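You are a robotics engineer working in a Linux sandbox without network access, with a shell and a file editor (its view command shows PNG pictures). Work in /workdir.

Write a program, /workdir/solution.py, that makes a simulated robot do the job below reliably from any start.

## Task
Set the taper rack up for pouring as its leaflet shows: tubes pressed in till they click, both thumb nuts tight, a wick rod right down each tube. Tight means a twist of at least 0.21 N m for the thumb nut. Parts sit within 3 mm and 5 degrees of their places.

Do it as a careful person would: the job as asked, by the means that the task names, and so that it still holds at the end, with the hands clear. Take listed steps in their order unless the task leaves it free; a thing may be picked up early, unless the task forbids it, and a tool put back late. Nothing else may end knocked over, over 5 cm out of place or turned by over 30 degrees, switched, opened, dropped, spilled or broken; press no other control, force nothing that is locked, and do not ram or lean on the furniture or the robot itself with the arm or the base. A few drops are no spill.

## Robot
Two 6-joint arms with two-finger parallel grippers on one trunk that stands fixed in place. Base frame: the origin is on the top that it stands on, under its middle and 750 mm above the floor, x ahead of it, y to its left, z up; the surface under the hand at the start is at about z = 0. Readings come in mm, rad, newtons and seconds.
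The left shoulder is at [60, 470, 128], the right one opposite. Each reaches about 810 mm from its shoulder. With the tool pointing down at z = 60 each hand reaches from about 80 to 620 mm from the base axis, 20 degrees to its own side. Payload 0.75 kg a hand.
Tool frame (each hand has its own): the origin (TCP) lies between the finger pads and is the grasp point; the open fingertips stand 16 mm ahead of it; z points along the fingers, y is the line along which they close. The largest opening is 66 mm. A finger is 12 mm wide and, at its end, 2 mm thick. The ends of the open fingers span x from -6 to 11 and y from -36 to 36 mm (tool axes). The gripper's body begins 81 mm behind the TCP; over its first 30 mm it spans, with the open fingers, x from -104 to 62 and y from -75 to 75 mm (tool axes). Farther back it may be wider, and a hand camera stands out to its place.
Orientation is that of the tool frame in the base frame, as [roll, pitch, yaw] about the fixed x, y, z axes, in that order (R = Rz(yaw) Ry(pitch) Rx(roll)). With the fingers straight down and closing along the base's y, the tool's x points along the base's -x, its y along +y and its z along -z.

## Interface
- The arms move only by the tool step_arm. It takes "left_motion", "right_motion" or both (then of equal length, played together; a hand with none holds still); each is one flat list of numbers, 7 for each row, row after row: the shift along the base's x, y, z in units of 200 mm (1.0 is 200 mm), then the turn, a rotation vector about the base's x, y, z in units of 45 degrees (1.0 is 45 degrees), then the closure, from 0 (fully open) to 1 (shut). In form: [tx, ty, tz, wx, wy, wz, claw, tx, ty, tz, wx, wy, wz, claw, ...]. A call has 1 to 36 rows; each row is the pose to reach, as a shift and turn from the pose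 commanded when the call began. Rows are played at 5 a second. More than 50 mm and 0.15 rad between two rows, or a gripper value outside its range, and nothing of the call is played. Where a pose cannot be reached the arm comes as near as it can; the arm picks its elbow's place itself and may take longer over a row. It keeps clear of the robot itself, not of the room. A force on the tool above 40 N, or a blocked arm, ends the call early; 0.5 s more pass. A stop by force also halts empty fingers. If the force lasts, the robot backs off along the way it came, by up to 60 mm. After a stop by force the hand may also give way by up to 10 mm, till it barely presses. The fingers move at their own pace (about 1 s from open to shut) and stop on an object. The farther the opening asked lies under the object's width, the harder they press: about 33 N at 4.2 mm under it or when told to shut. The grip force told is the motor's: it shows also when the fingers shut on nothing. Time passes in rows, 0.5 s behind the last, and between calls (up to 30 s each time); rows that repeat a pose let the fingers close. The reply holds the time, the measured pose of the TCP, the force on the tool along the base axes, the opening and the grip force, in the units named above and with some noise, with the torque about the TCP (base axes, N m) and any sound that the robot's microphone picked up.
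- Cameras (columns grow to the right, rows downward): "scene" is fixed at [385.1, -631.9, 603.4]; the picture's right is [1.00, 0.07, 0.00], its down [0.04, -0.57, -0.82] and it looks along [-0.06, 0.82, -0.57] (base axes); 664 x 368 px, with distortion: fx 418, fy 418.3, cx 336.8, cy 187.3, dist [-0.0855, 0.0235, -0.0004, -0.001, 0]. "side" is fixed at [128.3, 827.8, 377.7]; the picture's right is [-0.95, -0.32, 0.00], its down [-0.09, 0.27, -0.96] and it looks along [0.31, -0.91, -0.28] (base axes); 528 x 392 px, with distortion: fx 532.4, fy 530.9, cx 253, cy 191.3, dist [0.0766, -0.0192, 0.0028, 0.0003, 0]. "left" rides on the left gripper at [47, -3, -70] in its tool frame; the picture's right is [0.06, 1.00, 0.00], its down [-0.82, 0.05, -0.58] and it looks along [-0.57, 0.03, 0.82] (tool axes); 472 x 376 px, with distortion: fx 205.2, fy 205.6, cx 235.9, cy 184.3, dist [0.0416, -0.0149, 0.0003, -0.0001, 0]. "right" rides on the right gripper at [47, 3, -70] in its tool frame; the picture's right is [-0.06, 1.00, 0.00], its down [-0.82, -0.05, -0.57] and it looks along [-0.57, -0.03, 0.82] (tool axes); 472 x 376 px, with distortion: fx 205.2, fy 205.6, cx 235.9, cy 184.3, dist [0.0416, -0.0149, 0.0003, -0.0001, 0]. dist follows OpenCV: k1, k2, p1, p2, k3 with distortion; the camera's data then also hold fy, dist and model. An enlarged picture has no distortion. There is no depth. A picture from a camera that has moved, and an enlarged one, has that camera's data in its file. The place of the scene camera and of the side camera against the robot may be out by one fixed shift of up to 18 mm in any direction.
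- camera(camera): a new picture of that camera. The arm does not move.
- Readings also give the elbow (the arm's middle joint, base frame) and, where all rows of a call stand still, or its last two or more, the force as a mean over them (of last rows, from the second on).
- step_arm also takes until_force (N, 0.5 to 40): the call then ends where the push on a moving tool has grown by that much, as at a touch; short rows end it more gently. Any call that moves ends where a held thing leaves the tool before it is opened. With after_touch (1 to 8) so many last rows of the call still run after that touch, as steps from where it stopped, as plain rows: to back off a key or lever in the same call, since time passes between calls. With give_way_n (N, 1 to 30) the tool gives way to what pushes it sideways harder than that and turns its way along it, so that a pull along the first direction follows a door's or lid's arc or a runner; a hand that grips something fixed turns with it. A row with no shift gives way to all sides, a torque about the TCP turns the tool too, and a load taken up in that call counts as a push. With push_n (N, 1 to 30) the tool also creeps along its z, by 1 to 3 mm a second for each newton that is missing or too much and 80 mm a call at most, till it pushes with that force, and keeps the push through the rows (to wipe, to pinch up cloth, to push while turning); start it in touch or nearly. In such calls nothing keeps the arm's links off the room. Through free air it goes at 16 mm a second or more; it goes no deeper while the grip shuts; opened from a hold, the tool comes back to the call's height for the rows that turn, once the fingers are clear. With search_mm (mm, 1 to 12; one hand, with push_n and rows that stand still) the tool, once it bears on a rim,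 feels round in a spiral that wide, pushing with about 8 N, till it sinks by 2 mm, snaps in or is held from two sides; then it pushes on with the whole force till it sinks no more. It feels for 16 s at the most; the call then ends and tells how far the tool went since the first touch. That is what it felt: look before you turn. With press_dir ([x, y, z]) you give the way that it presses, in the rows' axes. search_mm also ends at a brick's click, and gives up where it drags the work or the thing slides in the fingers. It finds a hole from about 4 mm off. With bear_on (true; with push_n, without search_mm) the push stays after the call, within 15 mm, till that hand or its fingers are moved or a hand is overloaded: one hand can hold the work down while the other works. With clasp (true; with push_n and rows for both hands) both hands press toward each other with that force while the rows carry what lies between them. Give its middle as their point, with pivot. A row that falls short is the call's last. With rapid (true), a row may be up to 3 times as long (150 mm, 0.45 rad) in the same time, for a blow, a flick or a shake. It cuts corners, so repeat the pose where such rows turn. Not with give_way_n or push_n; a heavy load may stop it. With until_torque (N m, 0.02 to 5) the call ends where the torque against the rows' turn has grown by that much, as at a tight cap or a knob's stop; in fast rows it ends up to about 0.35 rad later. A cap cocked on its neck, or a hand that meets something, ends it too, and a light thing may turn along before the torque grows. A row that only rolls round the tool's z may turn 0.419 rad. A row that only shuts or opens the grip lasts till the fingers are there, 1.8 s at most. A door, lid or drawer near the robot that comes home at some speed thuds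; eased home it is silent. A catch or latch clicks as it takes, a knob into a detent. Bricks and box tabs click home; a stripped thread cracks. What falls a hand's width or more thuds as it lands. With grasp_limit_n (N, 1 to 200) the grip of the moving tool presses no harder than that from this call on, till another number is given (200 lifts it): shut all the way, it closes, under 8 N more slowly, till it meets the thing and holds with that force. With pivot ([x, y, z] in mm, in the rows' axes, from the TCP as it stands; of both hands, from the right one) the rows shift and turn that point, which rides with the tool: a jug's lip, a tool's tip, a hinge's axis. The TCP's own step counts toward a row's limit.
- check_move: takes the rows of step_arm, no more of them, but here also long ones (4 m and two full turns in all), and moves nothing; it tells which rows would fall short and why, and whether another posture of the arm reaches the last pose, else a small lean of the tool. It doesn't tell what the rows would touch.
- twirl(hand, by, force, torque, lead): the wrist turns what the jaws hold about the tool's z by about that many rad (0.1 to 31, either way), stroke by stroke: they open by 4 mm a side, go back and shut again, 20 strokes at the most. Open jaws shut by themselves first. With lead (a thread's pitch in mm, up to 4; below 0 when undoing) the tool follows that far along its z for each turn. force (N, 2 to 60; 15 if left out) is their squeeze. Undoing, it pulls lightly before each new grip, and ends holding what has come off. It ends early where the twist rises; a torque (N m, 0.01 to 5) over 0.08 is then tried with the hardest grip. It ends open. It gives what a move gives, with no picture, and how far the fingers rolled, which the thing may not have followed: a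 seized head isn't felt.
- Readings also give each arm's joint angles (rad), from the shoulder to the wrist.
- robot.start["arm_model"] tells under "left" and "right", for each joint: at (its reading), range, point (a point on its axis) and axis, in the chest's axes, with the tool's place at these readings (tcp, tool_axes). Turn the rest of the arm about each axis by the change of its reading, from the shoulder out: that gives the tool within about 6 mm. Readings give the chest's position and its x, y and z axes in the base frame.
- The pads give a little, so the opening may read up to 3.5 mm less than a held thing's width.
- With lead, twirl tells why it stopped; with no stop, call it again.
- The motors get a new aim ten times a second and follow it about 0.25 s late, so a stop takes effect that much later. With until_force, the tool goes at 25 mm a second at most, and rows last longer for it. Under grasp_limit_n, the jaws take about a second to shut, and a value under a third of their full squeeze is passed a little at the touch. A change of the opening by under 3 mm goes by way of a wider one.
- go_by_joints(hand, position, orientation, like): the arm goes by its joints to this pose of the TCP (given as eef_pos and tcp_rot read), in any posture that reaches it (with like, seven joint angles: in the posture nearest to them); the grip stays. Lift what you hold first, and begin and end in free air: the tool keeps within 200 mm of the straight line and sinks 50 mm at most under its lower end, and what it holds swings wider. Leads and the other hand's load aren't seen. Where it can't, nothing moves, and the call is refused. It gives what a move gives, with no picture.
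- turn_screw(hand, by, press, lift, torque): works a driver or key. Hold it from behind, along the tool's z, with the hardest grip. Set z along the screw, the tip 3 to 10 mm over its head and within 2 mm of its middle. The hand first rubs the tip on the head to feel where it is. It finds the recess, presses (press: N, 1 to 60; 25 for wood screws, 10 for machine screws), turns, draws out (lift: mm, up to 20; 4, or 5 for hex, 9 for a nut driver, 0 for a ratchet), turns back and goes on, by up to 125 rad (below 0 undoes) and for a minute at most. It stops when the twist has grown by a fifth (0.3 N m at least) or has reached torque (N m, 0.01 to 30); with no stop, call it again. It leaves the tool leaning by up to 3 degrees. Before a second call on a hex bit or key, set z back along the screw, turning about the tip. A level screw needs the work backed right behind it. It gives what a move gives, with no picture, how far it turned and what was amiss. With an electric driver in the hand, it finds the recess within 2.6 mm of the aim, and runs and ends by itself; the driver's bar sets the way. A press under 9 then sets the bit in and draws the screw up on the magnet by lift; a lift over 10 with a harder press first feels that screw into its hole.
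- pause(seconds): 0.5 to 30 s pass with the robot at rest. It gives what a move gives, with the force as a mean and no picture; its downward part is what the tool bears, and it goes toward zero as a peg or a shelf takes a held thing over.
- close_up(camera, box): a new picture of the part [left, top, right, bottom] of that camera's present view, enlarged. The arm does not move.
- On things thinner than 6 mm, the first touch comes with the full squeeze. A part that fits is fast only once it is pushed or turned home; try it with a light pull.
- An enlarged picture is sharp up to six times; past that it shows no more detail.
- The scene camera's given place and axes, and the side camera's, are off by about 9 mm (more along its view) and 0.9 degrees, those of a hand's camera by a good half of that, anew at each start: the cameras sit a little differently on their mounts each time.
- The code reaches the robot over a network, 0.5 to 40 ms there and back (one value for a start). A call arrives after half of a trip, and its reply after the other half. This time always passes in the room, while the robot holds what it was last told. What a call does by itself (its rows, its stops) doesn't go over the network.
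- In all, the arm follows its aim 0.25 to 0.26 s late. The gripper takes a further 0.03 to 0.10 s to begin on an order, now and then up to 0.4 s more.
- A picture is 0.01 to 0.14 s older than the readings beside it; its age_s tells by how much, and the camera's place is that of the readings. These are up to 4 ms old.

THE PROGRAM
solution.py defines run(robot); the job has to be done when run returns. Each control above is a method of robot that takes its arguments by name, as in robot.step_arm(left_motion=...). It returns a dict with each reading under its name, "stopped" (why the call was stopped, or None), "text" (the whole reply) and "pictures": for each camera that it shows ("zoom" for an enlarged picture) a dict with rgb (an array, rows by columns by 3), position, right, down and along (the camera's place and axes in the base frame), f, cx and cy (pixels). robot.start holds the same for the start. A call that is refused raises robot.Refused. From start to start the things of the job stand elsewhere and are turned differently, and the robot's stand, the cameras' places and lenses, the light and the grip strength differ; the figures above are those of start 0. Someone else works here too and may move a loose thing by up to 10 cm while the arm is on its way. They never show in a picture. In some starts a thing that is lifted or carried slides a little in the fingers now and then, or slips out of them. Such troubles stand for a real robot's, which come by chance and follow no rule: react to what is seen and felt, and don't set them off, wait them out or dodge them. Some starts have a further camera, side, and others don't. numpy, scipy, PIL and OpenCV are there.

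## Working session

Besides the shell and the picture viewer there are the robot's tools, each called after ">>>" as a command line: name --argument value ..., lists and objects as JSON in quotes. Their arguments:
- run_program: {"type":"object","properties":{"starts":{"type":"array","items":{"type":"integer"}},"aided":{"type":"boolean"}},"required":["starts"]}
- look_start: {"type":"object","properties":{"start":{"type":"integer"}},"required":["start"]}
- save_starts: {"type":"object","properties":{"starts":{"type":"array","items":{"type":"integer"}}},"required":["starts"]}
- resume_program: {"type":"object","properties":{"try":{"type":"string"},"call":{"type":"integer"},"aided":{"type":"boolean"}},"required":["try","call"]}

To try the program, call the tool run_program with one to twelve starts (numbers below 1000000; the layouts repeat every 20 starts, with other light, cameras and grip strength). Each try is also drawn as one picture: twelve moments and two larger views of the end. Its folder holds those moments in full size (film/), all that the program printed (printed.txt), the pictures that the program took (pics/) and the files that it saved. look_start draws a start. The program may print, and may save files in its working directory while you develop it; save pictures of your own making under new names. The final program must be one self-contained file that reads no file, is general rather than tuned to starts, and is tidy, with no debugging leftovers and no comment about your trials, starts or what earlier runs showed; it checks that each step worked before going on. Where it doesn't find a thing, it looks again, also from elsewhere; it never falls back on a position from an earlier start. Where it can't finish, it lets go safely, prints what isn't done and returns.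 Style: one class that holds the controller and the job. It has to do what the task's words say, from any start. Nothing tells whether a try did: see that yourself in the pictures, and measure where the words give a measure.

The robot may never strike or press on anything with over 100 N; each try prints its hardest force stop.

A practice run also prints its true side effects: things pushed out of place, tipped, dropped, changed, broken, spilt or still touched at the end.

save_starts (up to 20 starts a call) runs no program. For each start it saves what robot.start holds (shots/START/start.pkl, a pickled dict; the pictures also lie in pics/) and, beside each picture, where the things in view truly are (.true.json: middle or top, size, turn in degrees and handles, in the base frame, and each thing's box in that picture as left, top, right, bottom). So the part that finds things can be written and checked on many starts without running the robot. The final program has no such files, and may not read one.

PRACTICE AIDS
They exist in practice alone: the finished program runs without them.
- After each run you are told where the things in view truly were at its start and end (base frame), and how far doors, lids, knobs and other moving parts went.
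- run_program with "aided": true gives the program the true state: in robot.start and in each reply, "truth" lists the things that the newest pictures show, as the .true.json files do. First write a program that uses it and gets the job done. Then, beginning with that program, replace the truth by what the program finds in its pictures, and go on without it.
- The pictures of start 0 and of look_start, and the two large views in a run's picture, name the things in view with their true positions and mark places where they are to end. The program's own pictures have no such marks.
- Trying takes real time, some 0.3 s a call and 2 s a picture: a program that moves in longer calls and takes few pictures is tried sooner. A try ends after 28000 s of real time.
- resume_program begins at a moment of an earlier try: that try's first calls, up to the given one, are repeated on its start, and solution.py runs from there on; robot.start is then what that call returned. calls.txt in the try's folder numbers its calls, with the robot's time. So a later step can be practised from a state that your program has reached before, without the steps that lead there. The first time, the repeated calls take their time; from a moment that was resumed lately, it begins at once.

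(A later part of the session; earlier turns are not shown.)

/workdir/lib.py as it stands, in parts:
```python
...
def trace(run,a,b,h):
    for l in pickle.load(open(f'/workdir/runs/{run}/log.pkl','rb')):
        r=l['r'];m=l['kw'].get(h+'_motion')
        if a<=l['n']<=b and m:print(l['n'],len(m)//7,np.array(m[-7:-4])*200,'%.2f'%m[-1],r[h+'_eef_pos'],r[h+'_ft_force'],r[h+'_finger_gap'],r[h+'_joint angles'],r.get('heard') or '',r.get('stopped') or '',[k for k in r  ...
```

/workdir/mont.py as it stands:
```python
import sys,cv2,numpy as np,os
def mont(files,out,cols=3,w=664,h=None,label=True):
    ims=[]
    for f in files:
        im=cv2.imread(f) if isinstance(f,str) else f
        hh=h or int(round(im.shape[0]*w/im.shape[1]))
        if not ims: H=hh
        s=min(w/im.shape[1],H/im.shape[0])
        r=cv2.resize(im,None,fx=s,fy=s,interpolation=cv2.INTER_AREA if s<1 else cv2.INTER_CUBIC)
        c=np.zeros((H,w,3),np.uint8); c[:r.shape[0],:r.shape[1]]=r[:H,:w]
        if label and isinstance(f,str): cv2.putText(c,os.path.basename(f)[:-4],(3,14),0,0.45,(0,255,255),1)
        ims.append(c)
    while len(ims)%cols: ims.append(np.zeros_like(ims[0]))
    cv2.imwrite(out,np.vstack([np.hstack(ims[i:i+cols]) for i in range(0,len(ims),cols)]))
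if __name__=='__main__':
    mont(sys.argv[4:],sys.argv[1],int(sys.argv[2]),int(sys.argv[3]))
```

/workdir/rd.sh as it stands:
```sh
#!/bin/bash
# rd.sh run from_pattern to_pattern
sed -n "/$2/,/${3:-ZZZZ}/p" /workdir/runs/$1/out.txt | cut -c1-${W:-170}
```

>>> run_program --starts '[21,26,30,32,33,35]'

```text
start 21: the program ran to its end; ended at 1157 s after 625 calls; force stops 0; side effects: none; picture: runs/018_start21/film.png
truly, at the start (base frame, mm): rack base middle [418.0, 41.0, 59.0], turned -58.0 degrees; wick rod middle [405.0, -206.0, 71.0], turned 128.0 degrees; wick rod middle [371.0, -162.0, 71.0], turned 128.0 degrees; wick rod middle [326.0, -194.0, 71.0], turned 128.0 degrees; wick rod middle [360.0, -240.0, 71.0], turned 128.0 degrees; pouring trough middle [169.0, 44.0, 10.0], turned -119.0 degrees; mould tube middle [315.0, 288.0, 59.0], turned 71.0 degrees; mould tube middle [333.0, 340.0, 59.0], turned 71.0 degrees; mould tube middle [280.0, 359.0, 59.0], turned 71.0 degrees; mould tube middle [262.0, 306.0, 59.0], turned 71.0 degrees; thumb nut middle [182.0, 214.0, 8.0], turned 33.0 degrees; thumb nut middle [204.0, -135.0, 8.0], turned -142.0 degrees; tube block middle [297.0, 323.0, 11.0], turned -109.0 degrees; rod block middle [366.0, -200.0, 20.0], turned -52.0 degrees; taper rack leaflet middle [640.0, 67.0, 133.0], turned -91.0 degrees; lantern post middle [410.0, -380.0, 69.0], turned -90.0 degrees
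truly, at the end (base frame, mm): rack base middle [386.0, 23.0, 59.0], turned -76.0 degrees; wick rod middle [391.0, 4.0, 75.0], turned 128.0 degrees; wick rod middle [401.0, -36.0, 75.0], turned 129.0 degrees; wick rod middle [381.0, 42.0, 75.0], turned 126.0 degrees; wick rod middle [371.0, 81.0, 75.0], turned 168.0 degrees; pouring trough middle [386.0, 23.0, 108.0], turned -76.0 degrees; mould tube middle [371.0, 81.0, 57.0], turned 56.0 degrees; mould tube middle [381.0, 42.0, 57.0], turned 74.0 degrees; mould tube middle [401.0, -36.0, 57.0], turned 52.0 degrees; mould tube middle [391.0, 3.0, 57.0], turned 52.0 degrees; thumb nut middle [358.0, 134.0, 114.0], turned 36.0 degrees; thumb nut middle [414.0, -89.0, 114.0], turned 129.0 degrees; lantern post middle [410.0, -380.0, 69.0], turned -90.0 degrees; lantern post middle [410.0, -440.0, 69.0], turned -90.0 degrees; lantern roof middle [295.0, -420.0, 32.0], turned -85.0 degrees; lantern post middle [470.0, -380.0, 69.0], turned -90.0 degrees
ok | wall 2359 | latched | 4 | set_tube: the tube does not click in | set_trough: the fingers met something on the way down | set_trough: the fingers met something on the way down | set_trough: the fingers met something on the way down | trough height 0.09379818950151225 | nut height -0.0327377564246234 | twist 0.28500000000000003 | nut height -0.055192217835326574 | twist 0.32 | rod height -1.2629689410940728 | rod height 1.3789371370617403 | set_rod: the rod met something on the way down | set_rod: the rod met something on the way down | rod height 1.4218074686335456 | rod height 1.6444766438519878

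start 26: the program ran to its end; ended at 1332 s after 726 calls; force stops 0; side effects: tr nut0 is still touched; tr nut1 is still touched; picture: runs/018_start26/film.png
truly, at the start (base frame, mm): rack base middle [416.0, 80.0, 59.0], turned -78.0 degrees; wick rod middle [488.0, -212.0, 71.0], turned 96.0 degrees; wick rod middle [482.0, -156.0, 71.0], turned 96.0 degrees; wick rod middle [427.0, -160.0, 71.0], turned 96.0 degrees; wick rod middle [432.0, -216.0, 71.0], turned 96.0 degrees; pouring trough middle [295.0, 164.0, 10.0], turned -84.0 degrees; mould tube middle [452.0, 276.0, 59.0], turned 66.0 degrees; mould tube middle [476.0, 327.0, 59.0], turned 66.0 degrees; mould tube middle [425.0, 350.0, 59.0], turned 66.0 degrees; mould tube middle [401.0, 299.0, 59.0], turned 66.0 degrees; thumb nut middle [188.0, 216.0, 8.0], turned -32.0 degrees; thumb nut middle [349.0, -170.0, 8.0], turned -128.0 degrees; rod block middle [458.0, -186.0, 20.0], turned -84.0 degrees; tube block middle [439.0, 313.0, 11.0], turned -114.0 degrees; lantern post middle [410.0, -380.0, 69.0], turned -90.0 degrees; lantern post middle [470.0, -380.0, 69.0], turned -90.0 degrees
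truly, at the end (base frame, mm): rack base middle [383.0, 72.0, 59.0], turned -93.0 degrees; wick rod middle [488.0, -212.0, 71.0], turned 96.0 degrees; wick rod middle [482.0, -156.0, 71.0], turned 96.0 degrees; wick rod middle [427.0, -160.0, 71.0], turned 96.0 degrees; wick rod middle [432.0, -216.0, 71.0], turned 96.0 degrees; pouring trough middle [380.0, 33.0, 123.0], turned -93.0 degrees; mould tube middle [384.0, 92.0, 57.0], turned 63.0 degrees; mould tube middle [387.0, 132.0, 57.0], turned 18.0 degrees; mould tube middle [382.0, 52.0, 57.0], turned 20.0 degrees; mould tube middle [380.0, 12.0, 57.0], turned 7.0 degrees; thumb nut middle [292.0, 402.0, 268.0], turned 13.0 degrees; thumb nut middle [351.0, 121.0, 191.0], turned -143.0 degrees; tube block middle [438.0, 312.0, 11.0], turned -114.0 degrees; taper rack leaflet middle [624.0, 182.0, 133.0], turned -91.0 degrees; rod block middle [458.0, -186.0, 20.0], turned -84.0 degrees
RuntimeError('the rack is not to be seen') | wall 3240 | latched | 4 | set_trough: the trough does not go down over the studs | set_trough: the trough does not go down over the studs | trough height 19.796878242721775 | set_nut: the rack is not to be seen | set_nut: the rack is not to be seen | set_nut: the rack is not to be seen | set_nut: the rack is not to be seen | set_nut: the rack is not to be seen | set_nut: the rack is not to be seen

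start 30: the program ran to its end; ended at 522 s after 292 calls; force stops 0; side effects: none; picture: runs/018_start30/film.png
truly, at the start (base frame, mm): rack base middle [399.0, 64.0, 59.0], turned 115.0 degrees; wick rod middle [363.0, -224.0, 71.0], turned 73.0 degrees; wick rod middle [380.0, -171.0, 71.0], turned 73.0 degrees; wick rod middle [328.0, -153.0, 71.0], turned 73.0 degrees; wick rod middle [309.0, -206.0, 71.0], turned 73.0 degrees; pouring trough middle [270.0, 70.0, 10.0], turned -90.0 degrees; mould tube middle [338.0, 295.0, 59.0], turned 60.0 degrees; mould tube middle [366.0, 343.0, 59.0], turned 60.0 degrees; mould tube middle [318.0, 372.0, 59.0], turned 60.0 degrees; mould tube middle [290.0, 323.0, 59.0], turned 60.0 degrees; thumb nut middle [209.0, 289.0, 8.0], turned -18.0 degrees; thumb nut middle [178.0, 57.0, 8.0], turned 65.0 degrees; rod block middle [345.0, -189.0, 20.0], turned -107.0 degrees; tube block middle [328.0, 333.0, 11.0], turned -120.0 degrees; taper rack leaflet middle [606.0, 22.0, 133.0], turned -91.0 degrees; lantern post middle [410.0, -380.0, 69.0], turned -90.0 degrees
truly, at the end (base frame, mm): rack base middle [372.0, 52.0, 59.0], turned 101.0 degrees; wick rod middle [363.0, -224.0, 71.0], turned 73.0 degrees; wick rod middle [380.0, -171.0, 71.0], turned 73.0 degrees; wick rod middle [328.0, -153.0, 71.0], turned 73.0 degrees; wick rod middle [309.0, -206.0, 71.0], turned 73.0 degrees; pouring trough middle [372.0, 52.0, 108.0], turned -79.0 degrees; mould tube middle [361.0, 111.0, 57.0], turned 42.0 degrees; mould tube middle [368.0, 71.0, 57.0], turned 0.0 degrees; mould tube middle [376.0, 32.0, 57.0], turned 17.0 degrees; mould tube middle [384.0, -7.0, 57.0], turned 8.0 degrees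; thumb nut middle [225.0, 303.0, 14.0], turned -46.0 degrees; thumb nut middle [350.0, 165.0, 114.0], turned 77.0 degrees; tube block middle [328.0, 334.0, 11.0], turned -121.0 degrees; lantern post middle [410.0, -380.0, 69.0], turned -90.0 degrees; lantern post middle [410.0, -440.0, 69.0], turned -90.0 degrees; lantern roof middle [295.0, -420.0, 32.0], turned -85.0 degrees
RuntimeError('no loose nut is known') | wall 961 | latched | 4 | trough height 0.029382625553502253 | set_nut: the part has left the fingers | nut height -0.40404252874701285 | twist 0.305 | set_nut: no loose nut is known | set_nut: no loose nut is known | set_nut: no loose nut is known | set_nut: no loose nut is known | set_nut: no loose nut is known | set_nut: no loose nut is known

start 32: the program ran to its end; ended at 828 s after 459 calls; force stops 0; side effects: none; picture: runs/018_start32/film.png
truly, at the start (base frame, mm): rack base middle [421.0, 88.0, 59.0], turned 122.0 degrees; wick rod middle [459.0, -163.0, 71.0], turned 78.0 degrees; wick rod middle [471.0, -109.0, 71.0], turned 78.0 degrees; wick rod middle [418.0, -95.0, 71.0], turned 78.0 degrees; wick rod middle [404.0, -150.0, 71.0], turned 78.0 degrees; pouring trough middle [274.0, 129.0, 10.0], turned 94.0 degrees; mould tube middle [404.0, 289.0, 59.0], turned 78.0 degrees; mould tube middle [416.0, 344.0, 59.0], turned 78.0 degrees; mould tube middle [361.0, 356.0, 59.0], turned 78.0 degrees; mould tube middle [349.0, 301.0, 59.0], turned 78.0 degrees; thumb nut middle [126.0, 146.0, 8.0], turned -152.0 degrees; thumb nut middle [181.0, -114.0, 8.0], turned 81.0 degrees; rod block middle [438.0, -129.0, 20.0], turned -102.0 degrees; tube block middle [383.0, 322.0, 11.0], turned -102.0 degrees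; taper rack leaflet middle [641.0, 3.0, 133.0], turned -88.0 degrees; lantern post middle [410.0, -380.0, 69.0], turned -90.0 degrees
truly, at the end (base frame, mm): rack base middle [368.0, 68.0, 59.0], turned 97.0 degrees; wick rod middle [365.0, 87.0, 75.0], turned 119.0 degrees; wick rod middle [375.0, 9.0, 75.0], turned 115.0 degrees; wick rod middle [370.0, 49.0, 75.0], turned -169.0 degrees; wick rod middle [360.0, 128.0, 75.0], turned 118.0 degrees; pouring trough middle [367.0, 68.0, 108.0], turned 97.0 degrees; mould tube middle [365.0, 88.0, 57.0], turned 75.0 degrees; mould tube middle [360.0, 128.0, 57.0], turned 39.0 degrees; mould tube middle [375.0, 9.0, 57.0], turned 72.0 degrees; mould tube middle [370.0, 48.0, 57.0], turned 44.0 degrees; thumb nut middle [354.0, 182.0, 114.0], turned -104.0 degrees; thumb nut middle [381.0, -46.0, 114.0], turned -120.0 degrees; lantern post middle [410.0, -380.0, 69.0], turned -90.0 degrees; lantern post middle [410.0, -440.0, 69.0], turned -90.0 degrees; lantern roof middle [295.0, -420.0, 32.0], turned -85.0 degrees; lantern post middle [470.0, -380.0, 69.0], turned -90.0 degrees
ok | wall 1628 | latched | 4 | trough height 0.3186710552215395 | nut height -0.14682982892691143 | twist 0.27999999999999997 | nut height 0.3094163133001331 | twist 0.34500000000000003 | rod height None | rod height 1.3656669706584807 | rod height 1.0824119355543473 | rod height 2.726089736523477

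start 33: the program ran to its end; ended at 246 s after 144 calls; force stops 0; side effects: none; picture: runs/018_start33/film.png
truly, at the start (base frame, mm): rack base middle [345.0, 87.0, 59.0], turned 0.0 degrees; wick rod middle [295.0, -188.0, 71.0], turned 59.0 degrees; wick rod middle [324.0, -140.0, 71.0], turned 59.0 degrees; wick rod middle [279.0, -110.0, 71.0], turned 59.0 degrees; wick rod middle [248.0, -158.0, 71.0], turned 59.0 degrees; pouring trough middle [120.0, 80.0, 10.0], turned 77.0 degrees; mould tube middle [390.0, 225.0, 59.0], turned 68.0 degrees; mould tube middle [411.0, 276.0, 59.0], turned 68.0 degrees; mould tube middle [359.0, 298.0, 59.0], turned 68.0 degrees; mould tube middle [338.0, 246.0, 59.0], turned 68.0 degrees; thumb nut middle [224.0, 344.0, 8.0], turned 37.0 degrees; thumb nut middle [252.0, 17.0, 8.0], turned -74.0 degrees; rod block middle [287.0, -149.0, 20.0], turned -121.0 degrees; tube block middle [374.0, 261.0, 11.0], turned -112.0 degrees; taper rack leaflet middle [589.0, 120.0, 133.0], turned -90.0 degrees; lantern post middle [360.0, -330.0, 69.0], turned -90.0 degrees
truly, at the end (base frame, mm): rack base middle [342.0, 103.0, 59.0], turned 8.0 degrees; wick rod middle [295.0, -188.0, 71.0], turned 59.0 degrees; wick rod middle [324.0, -140.0, 71.0], turned 59.0 degrees; wick rod middle [279.0, -110.0, 71.0], turned 59.0 degrees; wick rod middle [248.0, -158.0, 71.0], turned 59.0 degrees; pouring trough middle [120.0, 80.0, 10.0], turned 77.0 degrees; mould tube middle [350.0, 258.0, 32.0], turned 51.0 degrees; mould tube middle [322.0, 101.0, 57.0], turned 85.0 degrees; mould tube middle [362.0, 106.0, 57.0], turned 77.0 degrees; mould tube middle [401.0, 111.0, 57.0], turned 96.0 degrees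; thumb nut middle [224.0, 344.0, 8.0], turned 37.0 degrees; thumb nut middle [252.0, 17.0, 8.0], turned -74.0 degrees; tube block middle [373.0, 262.0, 11.0], turned -112.0 degrees; lantern post middle [360.0, -390.0, 69.0], turned -90.0 degrees; lantern post middle [360.0, -330.0, 69.0], turned -90.0 degrees; lantern post middle [420.0, -390.0, 69.0], turned -90.0 degrees
IndexError('list index out of range') | wall 445 | latched | 3 | set_tube: the part has left the fingers

start 35: the program ran to its end; ended at 782 s after 433 calls; force stops 0; side effects: none; picture: runs/018_start35/film.png
truly, at the start (base frame, mm): rack base middle [403.0, 176.0, 59.0], turned 105.0 degrees; wick rod middle [417.0, -82.0, 71.0], turned 105.0 degrees; wick rod middle [403.0, -28.0, 71.0], turned 105.0 degrees; wick rod middle [350.0, -40.0, 71.0], turned 105.0 degrees; wick rod middle [363.0, -95.0, 71.0], turned 105.0 degrees; pouring trough middle [152.0, 239.0, 10.0], turned -93.0 degrees; mould tube middle [475.0, 374.0, 59.0], turned 77.0 degrees; mould tube middle [487.0, 428.0, 59.0], turned 77.0 degrees; mould tube middle [433.0, 440.0, 59.0], turned 77.0 degrees; mould tube middle [421.0, 386.0, 59.0], turned 77.0 degrees; thumb nut middle [246.0, 422.0, 8.0], turned 129.0 degrees; thumb nut middle [227.0, 10.0, 8.0], turned -153.0 degrees; lantern post middle [410.0, -340.0, 69.0], turned -90.0 degrees; lantern base middle [380.0, -510.0, 14.0], turned -90.0 degrees; lantern post middle [470.0, -340.0, 69.0], turned -90.0 degrees; lantern post middle [410.0, -280.0, 69.0], turned -90.0 degrees
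truly, at the end (base frame, mm): rack base middle [381.0, 174.0, 59.0], turned 96.0 degrees; wick rod middle [383.0, 154.0, 75.0], turned 124.0 degrees; wick rod middle [379.0, 194.0, 75.0], turned 132.0 degrees; wick rod middle [375.0, 234.0, 75.0], turned 119.0 degrees; wick rod middle [363.0, -95.0, 71.0], turned 105.0 degrees; pouring trough middle [381.0, 174.0, 108.0], turned -85.0 degrees; mould tube middle [375.0, 234.0, 57.0], turned 34.0 degrees; mould tube middle [379.0, 194.0, 57.0], turned -8.0 degrees; mould tube middle [387.0, 114.0, 57.0], turned 4.0 degrees; mould tube middle [383.0, 154.0, 57.0], turned 26.0 degrees; thumb nut middle [370.0, 289.0, 114.0], turned 103.0 degrees; thumb nut middle [392.0, 60.0, 114.0], turned 48.0 degrees; lantern post middle [410.0, -340.0, 69.0], turned -90.0 degrees; taper rack leaflet middle [634.0, 147.0, 133.0], turned -88.0 degrees; lantern post middle [410.0, -280.0, 69.0], turned -90.0 degrees; lantern roof middle [295.0, -320.0, 32.0], turned -85.0 degrees
ValueError('min() iterable argument is empty') | wall 1564 | latched | 4 | set_trough: the part is no longer where it was seen | trough height 0.2914386097763052 | nut height -0.033000185620608136 | twist 0.3 | nut height -0.4681355885527978 | twist 0.32 | rod height 2.3751997361165706 | rod height 2.2395994577460385 | rod height None
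```

```bash
cd /workdir; W=150 ./rd.sh 018_start21 'swing_rack' 'set_nut' | grep -v "spot" | head -120
```

```text
#42 t68 ===== swing_rack ()
#46 t75 locate right rack True 0.84 [415.7   38.5  120.81] moved [ 0.2  -0.04  0.    0.51  0.92 -0.  ]
#57 t95   settle 7 [0.78 1.56 0.07] stretch 553 tilt 15
#59 t99   grasp miss [-0.22  0.11 -0.33  0.93  0.4   1.87] held [-15.85 111.84  51.54]
#64 t113   lift 45 [  0.31   0.33   2.29 -16.12  11.35  58.15] gap 60.2 grip 0.0 F [ 0.9  1.7 -1.8]
#68 t116 locate right rack True 0.87 [383.7   20.31 103.73] moved [ 0.13  0.17  0.75 -0.06  1.47 -0.09]
#68 t116 ===== set_tube (-60,)
#72 t122 locate left tube block True 0.91 [297.08 319.97  70.81] moved [ 0.23 -0.   -0.01 -0.08 -0.4   0.28]
#77 t130   settle 1 [0.31 0.17 0.71] stretch 243 tilt 25
#79 t133   grasp miss [ 0.1  -0.06 -0.13 -0.18  0.97  1.05] held [ -6.45  -0.06 -13.03]
#80 t136   lift 45 [ 0.   -0.03 -0.54 -2.44  0.35 45.34] gap 20.1 grip 31.8 F [-0.1  0.4 -2.6]
#85 t146 locate left rack True 0.86 [383.38  19.23 104.43] moved [-0.09 -0.19  0.52 -0.29  0.53 -0.6 ]
#85 t146   load 0.69 [ 0.24  0.68  0.    0.2  -0.05  0.35] tip [34.19 -0.7  73.55]
#93 t165   settle 8 [ 1.21 -0.05  0.12] stretch 549 tilt 25
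#94 t168    step_arm STOP stopped in row 16 (left hand): until_force HEARD snap
#94 t168   sink (26, 9) [ -0.71  -0.92 -15.09] F [-1.   2.1  0.1] latched 1
#96 t172   lift 45 [-0.69 -0.61 -0.19  0.8  -1.82 57.64] gap 30.2 grip 0.0 F [ 0.4 -0.3 -2.2]
#96 t172 ===== set_tube (-20,)
#100 t176 locate left tube block True 0.91 [297.3  319.79  71.13] moved [ 0.22 -0.    0.1  -0.08  0.23  0.18]
#106 t186   settle 2 [ 0.79 -0.73 -0.47] stretch 284 tilt 15
#108 t190   grasp miss [ 0.16  0.07  0.47 -0.63  1.75 -0.22] held [ -4.95  -0.02 -15.42]
#109 t192   lift 45 [-0.1   0.08 -0.3  -0.91  0.27 45.25] gap 20.1 grip 32.0 F [ 0.6 -0.2 -3.2]
#114 t202 locate left rack True 0.88 [383.17  18.92 104.7 ] moved [-0.13 -0.07  0.13 -0.07 -0.1   0.44]
#114 t202   load 0.75 [-0.1   0.07  0.   -0.02  0.11  0.14] tip [19.55  0.01 77.26]
#121 t218   settle 7 [-0.11 -0.87  0.61] stretch 549 tilt 15
#122 t221    step_arm STOP stopped in row 15 (left hand): until_force HEARD snap
#122 t221   sink (26, 9) [  0.8    0.41 -15.59] F [-0.8  1.9 -1.2] latched 2
#124 t224   lift 45 [-0.99 -0.69 -0.43  1.28 -1.85 56.34] gap 29.9 grip 0.1 F [-1.   0.3 -2.3]
#124 t224 ===== set_tube (20,)
#128 t229 locate left tube block True 0.94 [296.87 319.78  71.02] moved [-0.03 -0.01 -0.22  0.15  0.37  0.11]
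#134 t240   settle 2 [-0.71  0.24 -0.82] stretch 349 tilt 5
#136 t243   grasp miss [-0.06  0.11  0.05 -0.56  0.56  1.08] held [ -1.96  -0.14 -14.41]
#137 t245   lift 45 [ 0.13  0.02 -0.15 -0.79  0.22 44.74] gap 20.9 grip 32.1 F [ 0.2 -0.9 -2.5]
#142 t255 locate left rack True 0.85 [384.19  18.62 104.49] moved [ 0.11 -0.06 -0.18 -0.13 -0.58  0.58]
#142 t255   load 0.76 [ 0.16  0.36 -0.    0.32  0.35  0.83] tip [ 6.98  0.15 80.34]
#150 t274   settle 8 [ 2.5  -0.12  0.97] stretch 548 tilt 5
#151 t276    step_arm STOP stopped in row 8 (left hand): until_force HEARD None
#151 t276   sink (26, 9) [ 0.23 -0.1  -5.7 ] F [-2.   1.5  0.8] latched 2
#152 t278   sink (8, 12) [-0.   0.2 -0.6] F [ 0.  -1.6  4.5] latched 2
set_tube: the tube does not click in
#157 t287 locate left rack True 0.86 [383.92  18.32 104.48] moved [-0.03 -0.07  0.01  0.12  0.38  0.43]
#157 t287   load 0.75 [ 0.51 -0.27  0.   -0.08 -0.25  0.17] tip [ 7.67  0.08 80.11]
#164 t304   settle 7 [-0.59 -0.34 -0.22] stretch 546 tilt 6
#165 t307    step_arm STOP stopped in row 15 (left hand): until_force HEARD snap
#165 t307   sink (26, 9) [  0.7    0.89 -15.09] F [ 0.8 -0.8 -6.3] latched 3
#167 t311   lift 45 [ 0.38  0.19  0.08  0.84 -1.69 52.36] gap 29.7 grip 0.0 F [-0.7  0.  -2.9]
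#167 t311 ===== set_tube (60,)
#171 t316 locate left tube block True 0.95 [297.36 319.48  71.24] moved [-0.06 -0.01  0.31  0.13  0.22 -0.19]
#177 t325   settle 2 [-0.44 -0.22  0.07] stretch 371 tilt 0
#179 t329   grasp miss [ 0.08  0.31  0.05  1.02  1.27 -1.89] held [  0.82  -0.11 -16.18]
#180 t331   lift 45 [ 0.24  0.06  0.01 -0.93  0.09 45.81] gap 20.4 grip 32.0 F [-1.4  0.4 -3. ]
#185 t340 locate left rack True 0.77 [384.05  18.59 104.32] moved [-0.1   0.04 -0.09  0.13 -0.54  0.3 ]
#185 t340   load 0.78 [-0.05  1.14 -0.    0.64  0.63  2.02] tip [ 1.15 -0.77 77.79]
#193 t358   settle 8 [ 1.29 -0.68 -1.12] stretch 532 tilt 1
#194 t362    step_arm STOP stopped in row 14 (left hand): until_force HEARD snap
#194 t362   sink (26, 9) [ -0.94   0.29 -14.1 ] F [-1.2  0.7 -1.6] latched 4
#196 t365   lift 45 [-0.51 -0.45  0.08  2.23 -2.12 50.18] gap 30.1 grip 0.1 F [-0.1 -0.3 -2. ]
#196 t365 ===== press_tubes ()
#196 t365 ===== set_trough ()
#196 t365 CHECKPOINT set_trough
#200 t369 locate left trough True 0.84 [165.53  41.4   60.7 ] moved [-0.05  0.03  0.07 -0.28 -0.04 -0.94]
#209 t388   settle 5 [-0.45 -0.54  0.1 ] stretch 419 tilt 16
#210 t390    step_arm STOP stopped in row 7 (left hand): until_force HEARD None
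set_trough: the fingers met something on the way down
#215 t399 locate left trough True 0.83 [165.41  41.97  60.62] moved [-0.1   0.02 -0.05  0.17 -0.14 -0.73]
#220 t410   settle 1 [ 0.1  -0.12  0.44] stretch 418 tilt 16
#221 t412    step_arm STOP stopped in row 7 (left hand): until_force HEARD None
set_trough: the fingers met something on the way down
#226 t420 locate left trough True 0.82 [165.32  42.17  60.64] moved [-0.05  0.03  0.02 -0.16 -0.19 -0.83]
#231 t431   settle 1 [0.11 0.12 0.79] stretch 418 tilt 16
#232 t434    step_arm STOP stopped in row 7 (left hand): until_force HEARD None
set_trough: the fingers met something on the way down
#237 t441 locate left trough True 0.82 [165.34  42.53  60.63] moved [-0.06 -0.01  0.01  0.23 -0.16 -0.61]
#246 t461   settle 5 [ 0.29  1.14 -0.79] stretch 418 tilt 16
#248 t465   grasp miss [-0.43 -0.08  0.22  1.14 -1.06  2.39] held [ 5.85  0.05 18.14]
#249 t467   lift 45 [ 0.64  0.32 -0.58 -2.17  2.02 41.83] gap 49.7 grip 32.1 F [-0.1 -0.1 -3.6]
#253 t475 locate left rack True 0.75 [382.92  19.04 104.44] moved [-0.13  0.02  0.22 -0.44  0.06  0.12]
#253 t475   load 0.62 [0.03 0.1  0.06 0.35 0.09 0.3 ] tip [ 6.1  -0.05 17.76]
#263 t500   settle 8 [ 1.06  0.77  0.59  0.85  0.71 -0.18] stretch 544 tilt 16
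#264 t503   sink (18, 6) [ -0.65   0.23 -15.88] F [ 1.3 -1.7  1.4] latched 4
#266 t506   lift 45 [-0.08 -0.18 -0.38  0.82 -1.46 50.58] gap 62.0 grip 0.2 F [-0.4  0.7 -1.3]
trough height 0.09379818950151225
#267 t506 ===== press_tubes ()
#267 t506 ===== set_nut (115,)
```

```bash
cd /workdir; export OMP_NUM_THREADS=1 OPENBLAS_NUM_THREADS=1; grep -h "settle" runs/018_*/out.txt | awk '{print $4}' | sort | uniq -c | tr '\n' ' '; for r in 21 26 30 32 33 35; do echo; echo -n "$r: "; grep -h "settle" runs/018_start$r/out.txt | awk '{printf "%s ", $4}'; done; echo; python3 -c "
from lib import *
np.set_printoptions(precision=3)
for a,b in((86,93),(143,150),(186,193)):trace('018_start21',a,b,'left');print()
" | cut -c1-155
```

```text
     29 1      34 2      14 3      10 4       9 5       5 6       6 7       9 8 
21: 7 1 8 2 7 2 8 7 2 8 5 1 1 5 8 1 6 1 4 1 3 2 4 2 6 2 4 7 8 8 2 4 
26: 2 2 4 1 1 2 2 2 2 3 3 3 4 1 1 2 
30: 2 2 8 3 7 1 4 2 6 1 4 2 3 2 
32: 2 5 1 8 1 5 2 1 1 5 3 8 2 1 3 2 2 2 2 1 3 1 5 1 1 
33: 1 2 1 1 5 1 2 5 
35: 3 2 3 2 7 3 1 2 6 1 4 1 4 1 6 3 3 2 2 5 2 
86 8 [  2.772  -2.76  -24.739] 1.00 [404.1, -39.1, 103.1] [1.5, -1.6, 0.9] 20.1 [0.986, 0.674, 0.0, 1.033, -0.037, 1.004, 0.019]   []
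87 8 [-3.46   1.735 -0.626] 1.00 [398.2, -37.1, 103.0] [-0.7, -1.2, 0.6] 20.1 [0.995, 0.649, 0.0, 1.079, -0.047, 0.979, 0.031]   []
88 8 [ 2.44  -0.26  -0.539] 1.00 [398.7, -36.5, 101.9] [-0.7, -0.5, 1.4] 20.1 [0.993, 0.653, 0.0, 1.073, -0.042, 0.983, 0.028]   []
89 8 [ 1.946 -0.859  0.565] 1.00 [401.8, -38.6, 101.0] [-1.5, 1.6, 0.0] 20.1 [0.991, 0.667, 0.0, 1.052, -0.047, 0.99, 0.026]   []
90 8 [-1.16   1.241  1.461] 1.00 [400.3, -38.0, 103.7] [1.3, -1.3, 1.4] 20.1 [0.993, 0.658, 0.0, 1.059, -0.044, 0.99, 0.03]   []
91 8 [ 0.34   0.631 -1.231] 1.00 [401.1, -36.1, 103.6] [0.5, -1.0, 1.3] 20.1 [0.99, 0.653, 0.0, 1.072, -0.045, 0.983, 0.023]   []
92 8 [-0.461 -1.258 -1.139] 1.00 [399.6, -37.3, 101.3] [0.4, -0.1, 0.9] 20.1 [0.993, 0.658, 0.0, 1.07, -0.042, 0.984, 0.03]   []
93 8 [ 1.043 -0.057  1.16 ] 1.00 [401.7, -37.6, 102.6] [0.6, -1.1, 0.1] 20.1 [0.991, 0.661, 0.0, 1.058, -0.047, 0.991, 0.028]   []

143 8 [  1.007  -0.398 -23.675] 1.00 [381.3, 39.2, 101.5] [0.0, -0.5, 1.2] 20.9 [0.941, 0.623, 0.0, 1.07, -0.03, 1.368, 0.021]   []
144 8 [1.009 1.5   1.029] 1.00 [382.7, 41.5, 102.8] [0.5, -0.7, 0.9] 20.9 [0.935, 0.618, 0.0, 1.073, -0.03, 1.37, 0.012]   []
145 8 [-0.394 -0.801 -0.266] 1.00 [381.8, 42.6, 102.7] [-0.6, 1.0, 1.0] 20.9 [0.935, 0.616, 0.0, 1.079, -0.028, 1.37, 0.01]   []
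146 8 [ 0.507 -1.899 -0.166] 1.00 [382.5, 38.6, 103.5] [0.1, 0.3, 1.3] 20.9 [0.939, 0.625, 0.0, 1.059, -0.028, 1.375, 0.017]   []
147 8 [-0.192  2.102 -0.976] 1.00 [381.5, 40.2, 101.6] [1.1, -0.8, 0.7] 20.9 [0.939, 0.621, 0.0, 1.073, -0.028, 1.367, 0.014]   []
148 8 [0.808 0.501 0.926] 1.00 [383.8, 41.1, 102.8] [0.2, -0.3, 2.1] 20.9 [0.937, 0.625, 0.0, 1.063, -0.035, 1.377, 0.017]   []
149 8 [-1.49  -0.4   -0.269] 1.00 [380.1, 41.8, 100.8] [-0.6, -1.9, 0.5] 20.9 [0.937, 0.616, 0.0, 1.082, -0.021, 1.368, 0.012]   []
150 8 [ 2.21  -1.104  1.729] 1.00 [384.5, 40.7, 103.5] [1.1, -1.6, 1.7] 20.9 [0.934, 0.625, 0.0, 1.061, -0.028, 1.374, 0.014]   []

186 8 [  3.48    1.323 -26.248] 1.00 [372.3, 77.5, 98.7] [0.6, 0.2, -0.1] 20.4 [0.916, 0.557, 0.0, 1.192, -0.044, 1.408, 0.03]   []
187 8 [1.014 0.799 1.026] 1.00 [373.1, 77.8, 100.6] [0.2, 0.4, 1.8] 20.4 [0.913, 0.555, 0.0, 1.189, -0.042, 1.41, 0.024]   []
188 8 [ 0.211  0.501 -0.874] 1.00 [374.1, 77.1, 101.0] [-0.4, -1.3, 0.3] 20.4 [0.915, 0.557, 0.0, 1.183, -0.045, 1.412, 0.03]   []
189 8 [-0.785  1.194 -1.275] 1.00 [372.4, 79.1, 98.0] [0.7, -0.3, 1.4] 20.4 [0.915, 0.553, 0.0, 1.201, -0.045, 1.403, 0.026]   []
190 8 [ 0.911 -0.802  1.718] 1.00 [374.8, 79.0, 99.9] [1.2, -0.8, 0.1] 20.4 [0.911, 0.557, 0.0, 1.189, -0.049, 1.408, 0.026]   []
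191 8 [-1.489 -0.703 -0.162] 1.00 [372.0, 76.8, 100.5] [-0.1, -1.2, 1.5] 20.4 [0.918, 0.553, 0.0, 1.192, -0.047, 1.407, 0.028]   []
192 8 [ 1.311  1.504 -0.782] 1.00 [372.7, 80.0, 99.2] [0.8, -1.1, 0.5] 20.4 [0.911, 0.55, 0.0, 1.203, -0.042, 1.403, 0.026]   []
193 8 [ 0.61  -1.7    0.526] 1.00 [374.6, 77.7, 98.6] [-0.6, -0.7, 0.3] 20.4 [0.913, 0.56, 0.0, 1.187, -0.044, 1.407, 0.023]   []
```

```bash
cd /workdir; W=150 ./rd.sh 018_start21 'set_rod' | grep -v "spot\|CHECK\|press_tubes\|rod block" | head -120
```

```text
#446 t826 ===== set_rod (60,)
#455 t846   settle 1 [0.1  0.35 0.48] stretch 310 tilt 40
#457 t850   grasp miss [-0.07  0.18  0.23  0.81 -1.58  1.27] held [-5.66  0.09 -7.18]
#458 t852   lift 45 [ 0.4   0.01 -0.38 -0.78  0.03 48.46] gap 10.5 grip 32.1 F [ 0.6  0.1 -2.7]
#462 t856 locate right rack True 0.74 [384.75  20.96 103.79] moved [ 0.24  0.29 -0.51 -1.77  0.59 -1.05]
#463 t856   load 0.71 [ 0.43  0.1  -0.    0.49 -0.23 -0.9 ] tip [73.13 -0.46 92.29]
#468 t867   settle 3 [ 0.03  0.31 -1.02] stretch 571 tilt 38
#469 t872   tip [  1.36   3.18 -75.62]
#471 t875   lift 45 [ 1.26 -0.8   0.02  0.22  1.41 62.64] gap 26.5 grip 0.1 F [ 0.7  1.6 -2.5]
rod height -1.2629689410940728
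#472 t875 ===== set_rod (20,)
#481 t891   settle 2 [-0.67 -0.08  1.42] stretch 331 tilt 35
#483 t895   grasp miss [ 0.    0.1   0.32  0.52 -1.75  0.4 ] held [-6.53  0.15 -7.53]
#484 t897   lift 45 [ 0.08 -0.09 -0.18  0.73 -0.02 47.17] gap 10.0 grip 32.0 F [ 0.9  1.4 -2. ]
#488 t900 locate right rack True 0.76 [384.12  20.64 103.91] moved [ 0.01  0.03  0.12 -0.04  0.56  0.12]
#489 t900   load 0.68 [-0.05  0.08  0.    0.58  0.15 -0.43] tip [67.05 -2.05 95.26]
#495 t913   settle 4 [ 1.34 -0.22  0.53] stretch 553 tilt 36
#496 t918   tip [  0.24   0.64 -66.23]
#498 t921   lift 45 [ 0.51 -0.38  0.14 -0.5   0.94 49.32] gap 26.3 grip 0.1 F [ 0.6  1.3 -1.7]
rod height 1.3789371370617403
#499 t921 ===== set_rod (-20,)
#508 t934   settle 2 [ 0.1  -1.05 -0.53] stretch 406 tilt 25
#510 t938   grasp miss [-0.13 -0.07  0.1   0.7  -0.84  2.88] held [-2.49 -0.16 -6.98]
#511 t940   lift 45 [-0.35 -0.19 -0.15 -1.73  0.08 47.94] gap 10.3 grip 31.7 F [ 0.4  0.3 -2.8]
#515 t944 locate right rack True 0.74 [383.28  21.23 104.14] moved [0.01 0.02 0.26 0.79 0.81 0.35]
#516 t944   load 0.66 [-0.04 -0.2   0.    0.77 -0.15 -0.24] tip [ 48.06   1.82 108.68]
#524 t960   settle 6 [-1.46  0.07 -0.69] stretch 569 tilt 25
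#525 t965    step_arm STOP stopped in row 18 (right hand): until_force HEARD pop
set_rod: the rod met something on the way down
#529 t968 locate right rack True 0.75 [383.43  21.25 104.13] moved [-0.02  0.04 -0.   -0.24 -0.27  0.11]
#530 t968   load 0.68 [-0.37 -0.57 -0.    0.14  0.07 -0.13] tip [ 46.83   1.08 109.37]
#534 t976   settle 2 [-0.25 -0.52 -1.33] stretch 570 tilt 24
#535 t981    step_arm STOP stopped in row 18 (right hand): until_force HEARD None
set_rod: the rod met something on the way down
#539 t984 locate right rack True 0.75 [383.37  21.39 104.18] moved [0.   0.01 0.06 0.09 0.08 0.26]
#540 t984   load 0.70 [-0.55  0.61 -0.    0.14  0.11 -0.01] tip [ 47.95  -0.01 108.9 ]
#546 t996   settle 4 [ 0.64 -1.16 -1.03] stretch 568 tilt 25
#547 t1001   tip [ -0.46   0.76 -78.41]
#549 t1004   lift 45 [ 1.12 -0.53 -0.1  -0.94  0.19 58.52] gap 26.4 grip 0.1 F [-2.5 -2.5 -1.7]
rod height 1.4218074686335456
#554 t1012 locate left rack True 0.65 [383.8   20.27 104.24] moved [ 0.04  0.25  0.11 -2.47  0.02  0.12]
#562 t1031   settle 7 [-0.55  0.19  0.01] stretch 556 tilt 0
#563 t1034    step_arm STOP stopped in row 12 (left hand): until_force HEARD None
#563 t1034   sink (24, 11) [  0.21   0.58 -10.41] F [-2.9  3.7 -1.8] latched 3
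#564 t1036   lift 40 [ 0.29  0.28 -0.16  0.04 -0.57 45.73] gap 1.2 grip 0.0 F [-5.1  5.4 -2.2]
#567 t1040 locate left rack True 0.64 [383.46  19.88 104.14] moved [ 0.05  0.08 -0.09 -0.73  0.7  -0.09]
#576 t1062   settle 8 [ 3.21 -1.26  0.94] stretch 546 tilt 12
#577 t1066    step_arm STOP stopped in row 14 (left hand): until_force HEARD None
#577 t1066   sink (24, 11) [-1.46  1.83 -9.59] F [-2.1  4.5 -1. ] latched 3
#578 t1068   lift 40 [ 0.54  0.54  0.04  0.32 -0.97 44.61] gap 1.2 grip 0.0 F [-2.5  5.  -1.9]
#581 t1071 locate left rack True 0.66 [383.85  20.1  104.07] moved [ 0.08  0.17 -0.03 -0.67 -0.14  0.09]
#590 t1094   settle 8 [ 0.34 -0.29  0.14] stretch 547 tilt 21
#591 t1097    step_arm STOP stopped in row 12 (left hand): until_force HEARD snap
#591 t1097   sink (24, 11) [-0.84  1.43 -9.58] F [-3.5  3.8 -1.5] latched 4
#592 t1098   lift 40 [ 0.31  0.08  0.06  1.18 -0.67 47.38] gap 1.2 grip 0.0 F [-3.6  5.4 -2.6]
#592 t1098 ===== set_rod (-60,)
#602 t1116   settle 2 [-0.04  0.64 -0.21] stretch 426 tilt 20
#604 t1119   grasp miss [ 0.11  0.34  0.04 -0.8  -0.74 -0.47] held [ -3.54  -0.07 -10.39]
#605 t1122   lift 45 [ 0.01 -0.38  0.11 -0.98 -1.47 50.  ] gap 9.0 grip 32.3 F [ 0.   0.2 -2.5]
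#609 t1125 locate right rack True 0.69 [383.66  21.07 104.02] moved [-0.09  0.04 -0.03  1.04 -0.36  0.76]
#610 t1125   load 0.78 [-0.13  0.71  0.    0.47  0.05 -0.16] tip [ 38.96   0.87 108.39]
#616 t1137   settle 4 [-0.03  0.72  1.17] stretch 564 tilt 20
#617 t1141   tip [ -2.37   2.61 -77.6 ]
#619 t1145   lift 45 [ 1.51 -1.14 -0.05 -1.36  0.67 59.49] gap 25.6 grip 0.2 F [-0.1 -0.5 -1.9]
rod height 1.6444766438519878
#624 t1152 locate left rack True 0.62 [383.68  20.34 104.15] moved [ 0.02  0.12  0.15 -1.3   0.28  0.17]
```

```bash
cd /workdir; W=150 ./rd.sh 018_start26 'set_trough' | grep -v "CHECK\|press_tubes" | head -50
```

```text
#148 t262 ===== set_trough ()
#152 t267 locate left trough True 0.91 [294.73 159.32  95.21] moved [ 0.08  0.07  0.04  0.16 -0.05  0.6 ]
#156 t276   spot 0.66 [ -0.34   0.08   0.35 -10.46  -1.02   0.47]
#159 t283   settle 3 [ 0.06 -0.04  0.14] stretch 348 tilt 24
#161 t287   grasp miss [-0.17 -0.41  0.56  5.2  -8.74  1.38] held [ 6.2  -0.01 16.82]
#162 t289   lift 45 [ 0.49  0.63 -0.43 -2.96  0.93 42.76] gap 49.7 grip 33.0 F [ 0.3 -0.5 -3.9]
#166 t295 locate left rack True 0.88 [381.69  68.07  86.08] moved [-0.12  0.14  0.13  0.28 -0.37 -0.67]
#166 t295   load 0.52 [ 0.01 -0.23 -0.9  -1.18  0.23 -0.22] tip [ 5.21 -0.25 17.51]
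#171 t309   settle 3 [ 0.16  0.35  0.52 -0.38  0.38  1.09] stretch 495 tilt 24
#172 t312    step_arm STOP stopped in row 13 (left hand): until_force HEARD None
#172 t312   sink (18, 6) [  0.04  -0.8  -14.33] F [-0.3  0.2  0.3] latched 4
set_trough: the trough does not go down over the studs
#176 t318 locate left rack True 0.88 [381.04  68.39  85.95] moved [-0.13  0.11 -0.12 -0.43 -0.02 -0.61]
#176 t318   load 0.59 [-0.12  3.48  0.19 -0.45 -0.16 -0.19] tip [ 4.88 -0.09 17.86]
#181 t331   settle 3 [-0.16 -0.07  0.49 -0.71 -0.04  0.21] stretch 504 tilt 21
#182 t335    step_arm STOP stopped in row 13 (left hand): until_force HEARD None
#182 t335   sink (18, 6) [ -0.87   0.29 -13.99] F [-1.3  1.9  0. ] latched 4
set_trough: the trough does not go down over the studs
#186 t341 locate left rack True 0.87 [380.91  68.78  86.05] moved [-0.03  0.08  0.09 -0.02 -0.08 -0.35]
#186 t341   load 0.59 [-0.06  3.22  0.31 -0.2  -0.    0.03] tip [ 4.68 -0.09 17.9 ]
#192 t356   settle 4 [ 0.21 -0.12 -1.39  0.21 -0.12 -1.24] stretch 513 tilt 18
#193 t359    step_arm STOP stopped in row 13 (left hand): until_force HEARD None
#193 t359   sink (18, 6) [ -0.3    0.29 -12.89] F [-1.9  2.1 -0.9] latched 4
#195 t362   lift 45 [-0.36 -0.96 -0.1   2.01 -0.55 52.54] gap 61.9 grip 0.1 F [ 0.1  0.  -2.4]
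#196 t362   spot 0.73 [-0.6   3.41  0.28 -0.28 -0.07 12.95]
trough height 19.796878242721775
#196 t362 ===== set_nut (115,)
#199 t366 locate left nut True 0.80 [186.63 213.19  -0.01] moved [ 0.03  0.02 -0.05  0.18  0.23  0.43]
#202 t369   spot 0.81 [ 0.04 -0.02 -0.   -0.19 -0.22  0.56]
#203 t372   settle 1 [ 0.43 -0.57 -0.25] stretch 314 tilt 0
#205 t375   grasp miss [ 0.06 -0.14 -0.42  0.12  0.78  0.04] held [-0.76 -0.04 19.97]
#206 t378   lift 45 [ 0.42  0.15  0.07 -0.5   1.09 44.36] gap 26.8 grip 32.7 F [ 0.1 -0.1 -3.9]
#211 t383 locate left rack False 0.45 [380.73  68.99  86.08] moved [ 0.01 -0.02 -0.07 -0.13  0.45  0.39]
#214 t386 locate left rack False 0.51 [380.73  68.99  86.08] moved [-0.06 -0.01 -0.03 -0.41 -0.87  0.16]
#218 t392 locate left rack False 0.47 [364.  72.  78.] moved [  0.06   0.01   7.96  -0.37 -17.35   0.31]
#220 t400 locate left rack False 0.34 [ 124. -400.  132.] moved [  0.47  -0.15  17.85 -21.7   12.51   2.37]
#225 t411 locate left rack False 0.33 [360.  -8. 102.] moved [ -0.    -0.03  -6.88 -10.64 -21.43   0.31]
#227 t416 locate left rack False 0.22 [112. 404.  90.] moved [ -0.15   0.08   1.41  71.33 -39.07  -0.67]
#231 t422 locate left rack False 0.48 [372.  68.  84.] moved [ 0.05 -0.02  2.    1.5  -8.99  0.15]
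#233 t424 locate left rack False 0.31 [388. 236.  84.] moved [ -0.06   0.13   2.81 -64.33  -4.22   0.66]
#235 t428 locate left rack False 0.33 [ 388. -100.  108.] moved [0.12 0.05 0.03 0.42 0.27 0.59]
#241 t443 locate left rack False 0.23 [336. -72.  24.] moved [-0.1   0.06 11.18 35.93 -3.1   0.8 ]
#247 t457 locate left rack False 0.43 [384.  68.  84.] moved [  0.13   0.13   2.06 -40.28   1.48   0.99]
#249 t460 locate left rack False 0.34 [408. 232.  78.] moved [  0.25  -0.1    7.94 -86.37   4.68  -0.27]
#251 t463 locate left rack False 0.30 [ 376. -100.   90.] moved [ -0.1    0.01  -0.47  51.78 -10.23  -0.34]
#255 t470 locate left rack False 0.41 [364.  76.  78.] moved [  0.16   0.03   9.47 -43.19 -26.53   0.67]
#257 t473 locate left rack False 0.29 [392. 240.  84.] moved [ -0.06  -0.     2.41 -51.98  -0.46  -0.11]
#263 t484 locate left rack False 0.39 [384.  24.  84.] moved [0.39 0.09 3.35 4.6  3.6  0.47]
#267 t488 locate left rack False 0.48 [368.  68.  84.] moved [  0.21  -0.02   1.97   1.25 -12.8    0.08]
#269 t491 locate left rack False 0.30 [348. -96.  84.] moved [  0.04  -0.14  -4.35  52.24 -29.32  -0.56]
```

```bash
cd /workdir; W=150 ./rd.sh 018_start30 'set_nut' | grep -v "CHECK\|press_tubes\|stroke\| tip " | head -32; echo; W=150 ./rd.sh 018_start33 'set_tube (-60' | grep -v "CHECK\|press_tubes\|stroke" | head -40
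```

```text
#189 t344 ===== set_nut (115,)
#192 t348 locate left nut True 0.77 [217.45 288.81  -1.07] moved [ 0.01 -0.   -0.14  0.9   0.07  0.47]
#195 t352   spot 0.78 [ 0.09 -0.04  0.   -0.13 -0.2   0.57]
#197 t356   settle 2 [-0.23  0.5   0.05] stretch 272 tilt 0
#199 t360   grasp miss [ 0.05 -0.03 -0.02 -0.09 -0.72  0.55] held [ 0.41  0.02 20.48]
#200 t362   lift 45 [-0.07 -0.07 -0.08 -0.09  0.36 44.96] gap 0.0 grip 19.4 F [ 0.5 -0.1 -2.6]
#201 t363    step_arm STOP stopped in row 1 (left hand): the held thing left the tool HEARD None
#205 t367 locate left rack True 0.74 [381.34  52.63 101.82] moved [-0.07  0.02  0.03  0.55 -1.5   0.6 ]
set_nut: the part has left the fingers
#210 t374 locate left nut True 0.73 [185.83  56.74  -5.85] moved [ 0.02 -0.01 -0.02  0.14  0.84  0.14]
#213 t377   spot 0.78 [ 0.16 -0.07  0.    0.1  -0.17  0.  ]
#216 t384   settle 3 [-0.49  0.67  0.43] stretch 450 tilt 0
#218 t388   grasp miss [-0.06 -0.09  0.14  0.63 -0.66 -0.23] held [ 0.65  0.03 20.26]
#219 t390   lift 45 [ 0.37  0.18  0.06  0.89 -0.08 44.88] gap 26.7 grip 28.8 F [ 1.1  0.  -3.3]
#224 t397 locate left rack True 0.75 [381.69  52.43 101.88] moved [ 0.06  0.02  0.06 -0.2   0.    0.75]
#228 t404   settle 2 [-0.32  0.26  0.06] stretch 478 tilt 0
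#229 t408    step_arm STOP stopped in row 14 (left hand): until_force HEARD None
#229 t408   sink (14, 6, 0.8) [ 0.79 -0.32 -8.56] F [ 1.6 -1.6 -4.2] latched 4
#266 t486    step_arm STOP stopped in row 11 (left hand): the torque grew by the amount asked HEARD None
#283 t512   tighten [0.18, 0.18, 0.12, 0.12, 0.09, 0.1, 0.14, 0.15, 0.28, 0.3, 0.33, 0.33, 0.38] F [-0.1 -1.9  1.1]
#285 t515   lift 45 [-0.15 -0.06 -0.26  0.81 -0.26 48.29] gap 43.6 grip 0.1 F [ 1.  -0.4 -1.6]
#286 t515   spot 0.85 [ 0.06  0.1   0.    0.04  0.   -0.4 ]
nut height -0.40404252874701285
twist 0.305
#286 t515 ===== set_nut (-115,)
set_nut: no loose nut is known
set_nut: no loose nut is known
set_nut: no loose nut is known
set_nut: no loose nut is known
set_nut: no loose nut is known
set_nut: no loose nut is known
Traceback (most recent call last):

#140 t242 ===== set_tube (-60,)
#144 t246 locate left tube block True 0.92 [375.15 268.42  67.99] moved [ 0.09  0.    0.37  0.02  1.25 -0.93]
Traceback (most recent call last):
  File "solution.py", line 1494, in run
    try: res=experiment(s) or res
             ~~~~~~~~~~^^^
  File "solution.py", line 1498, in experiment
    s.run()
    ~~~~~^^
  File "solution.py", line 1407, in run
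    self.persist(self.set_tube, x, tries=6)
    ~~~~~~~~~~~~^^^^^^^^^^^^^^^^^^^^^^^^^^^
  File "solution.py", line 1473, in persist
    return Job.persist(s,step,*a,**k)
           ~~~~~~~~~~~^^^^^^^^^^^^^^^
  File "solution.py", line 1396, in persist
    return step(*arguments)
  File "solution.py", line 1138, in set_tube
    self.take_from(arm, self.tube_block, goal, depth, 40, TUBE_LENGTH, 22)
    ~~~~~~~~~~~~~~^^^^^^^^^^^^^^^^^^^^^^^^^^^^^^^^^^^^^^^^^^^^^^^^^^^^^^^^
  File "solution.py", line 1054, in take_from
    places = self.standing_parts(arm, block)
  File "solution.py", line 1037, in standing_parts
    found = [entry for entry in self.slots(block, self.inspect(arm, block)) if entry[0] > 0.52]
                                ~~~~~~~~~~^^^^^^^^^^^^^^^^^^^^^^^^^^^^^^^^^
  File "solution.py", line 853, in slots
    shape, (_, _, top) = parts[0]
                         ~~~~~^^^
IndexError: list index out of range
```

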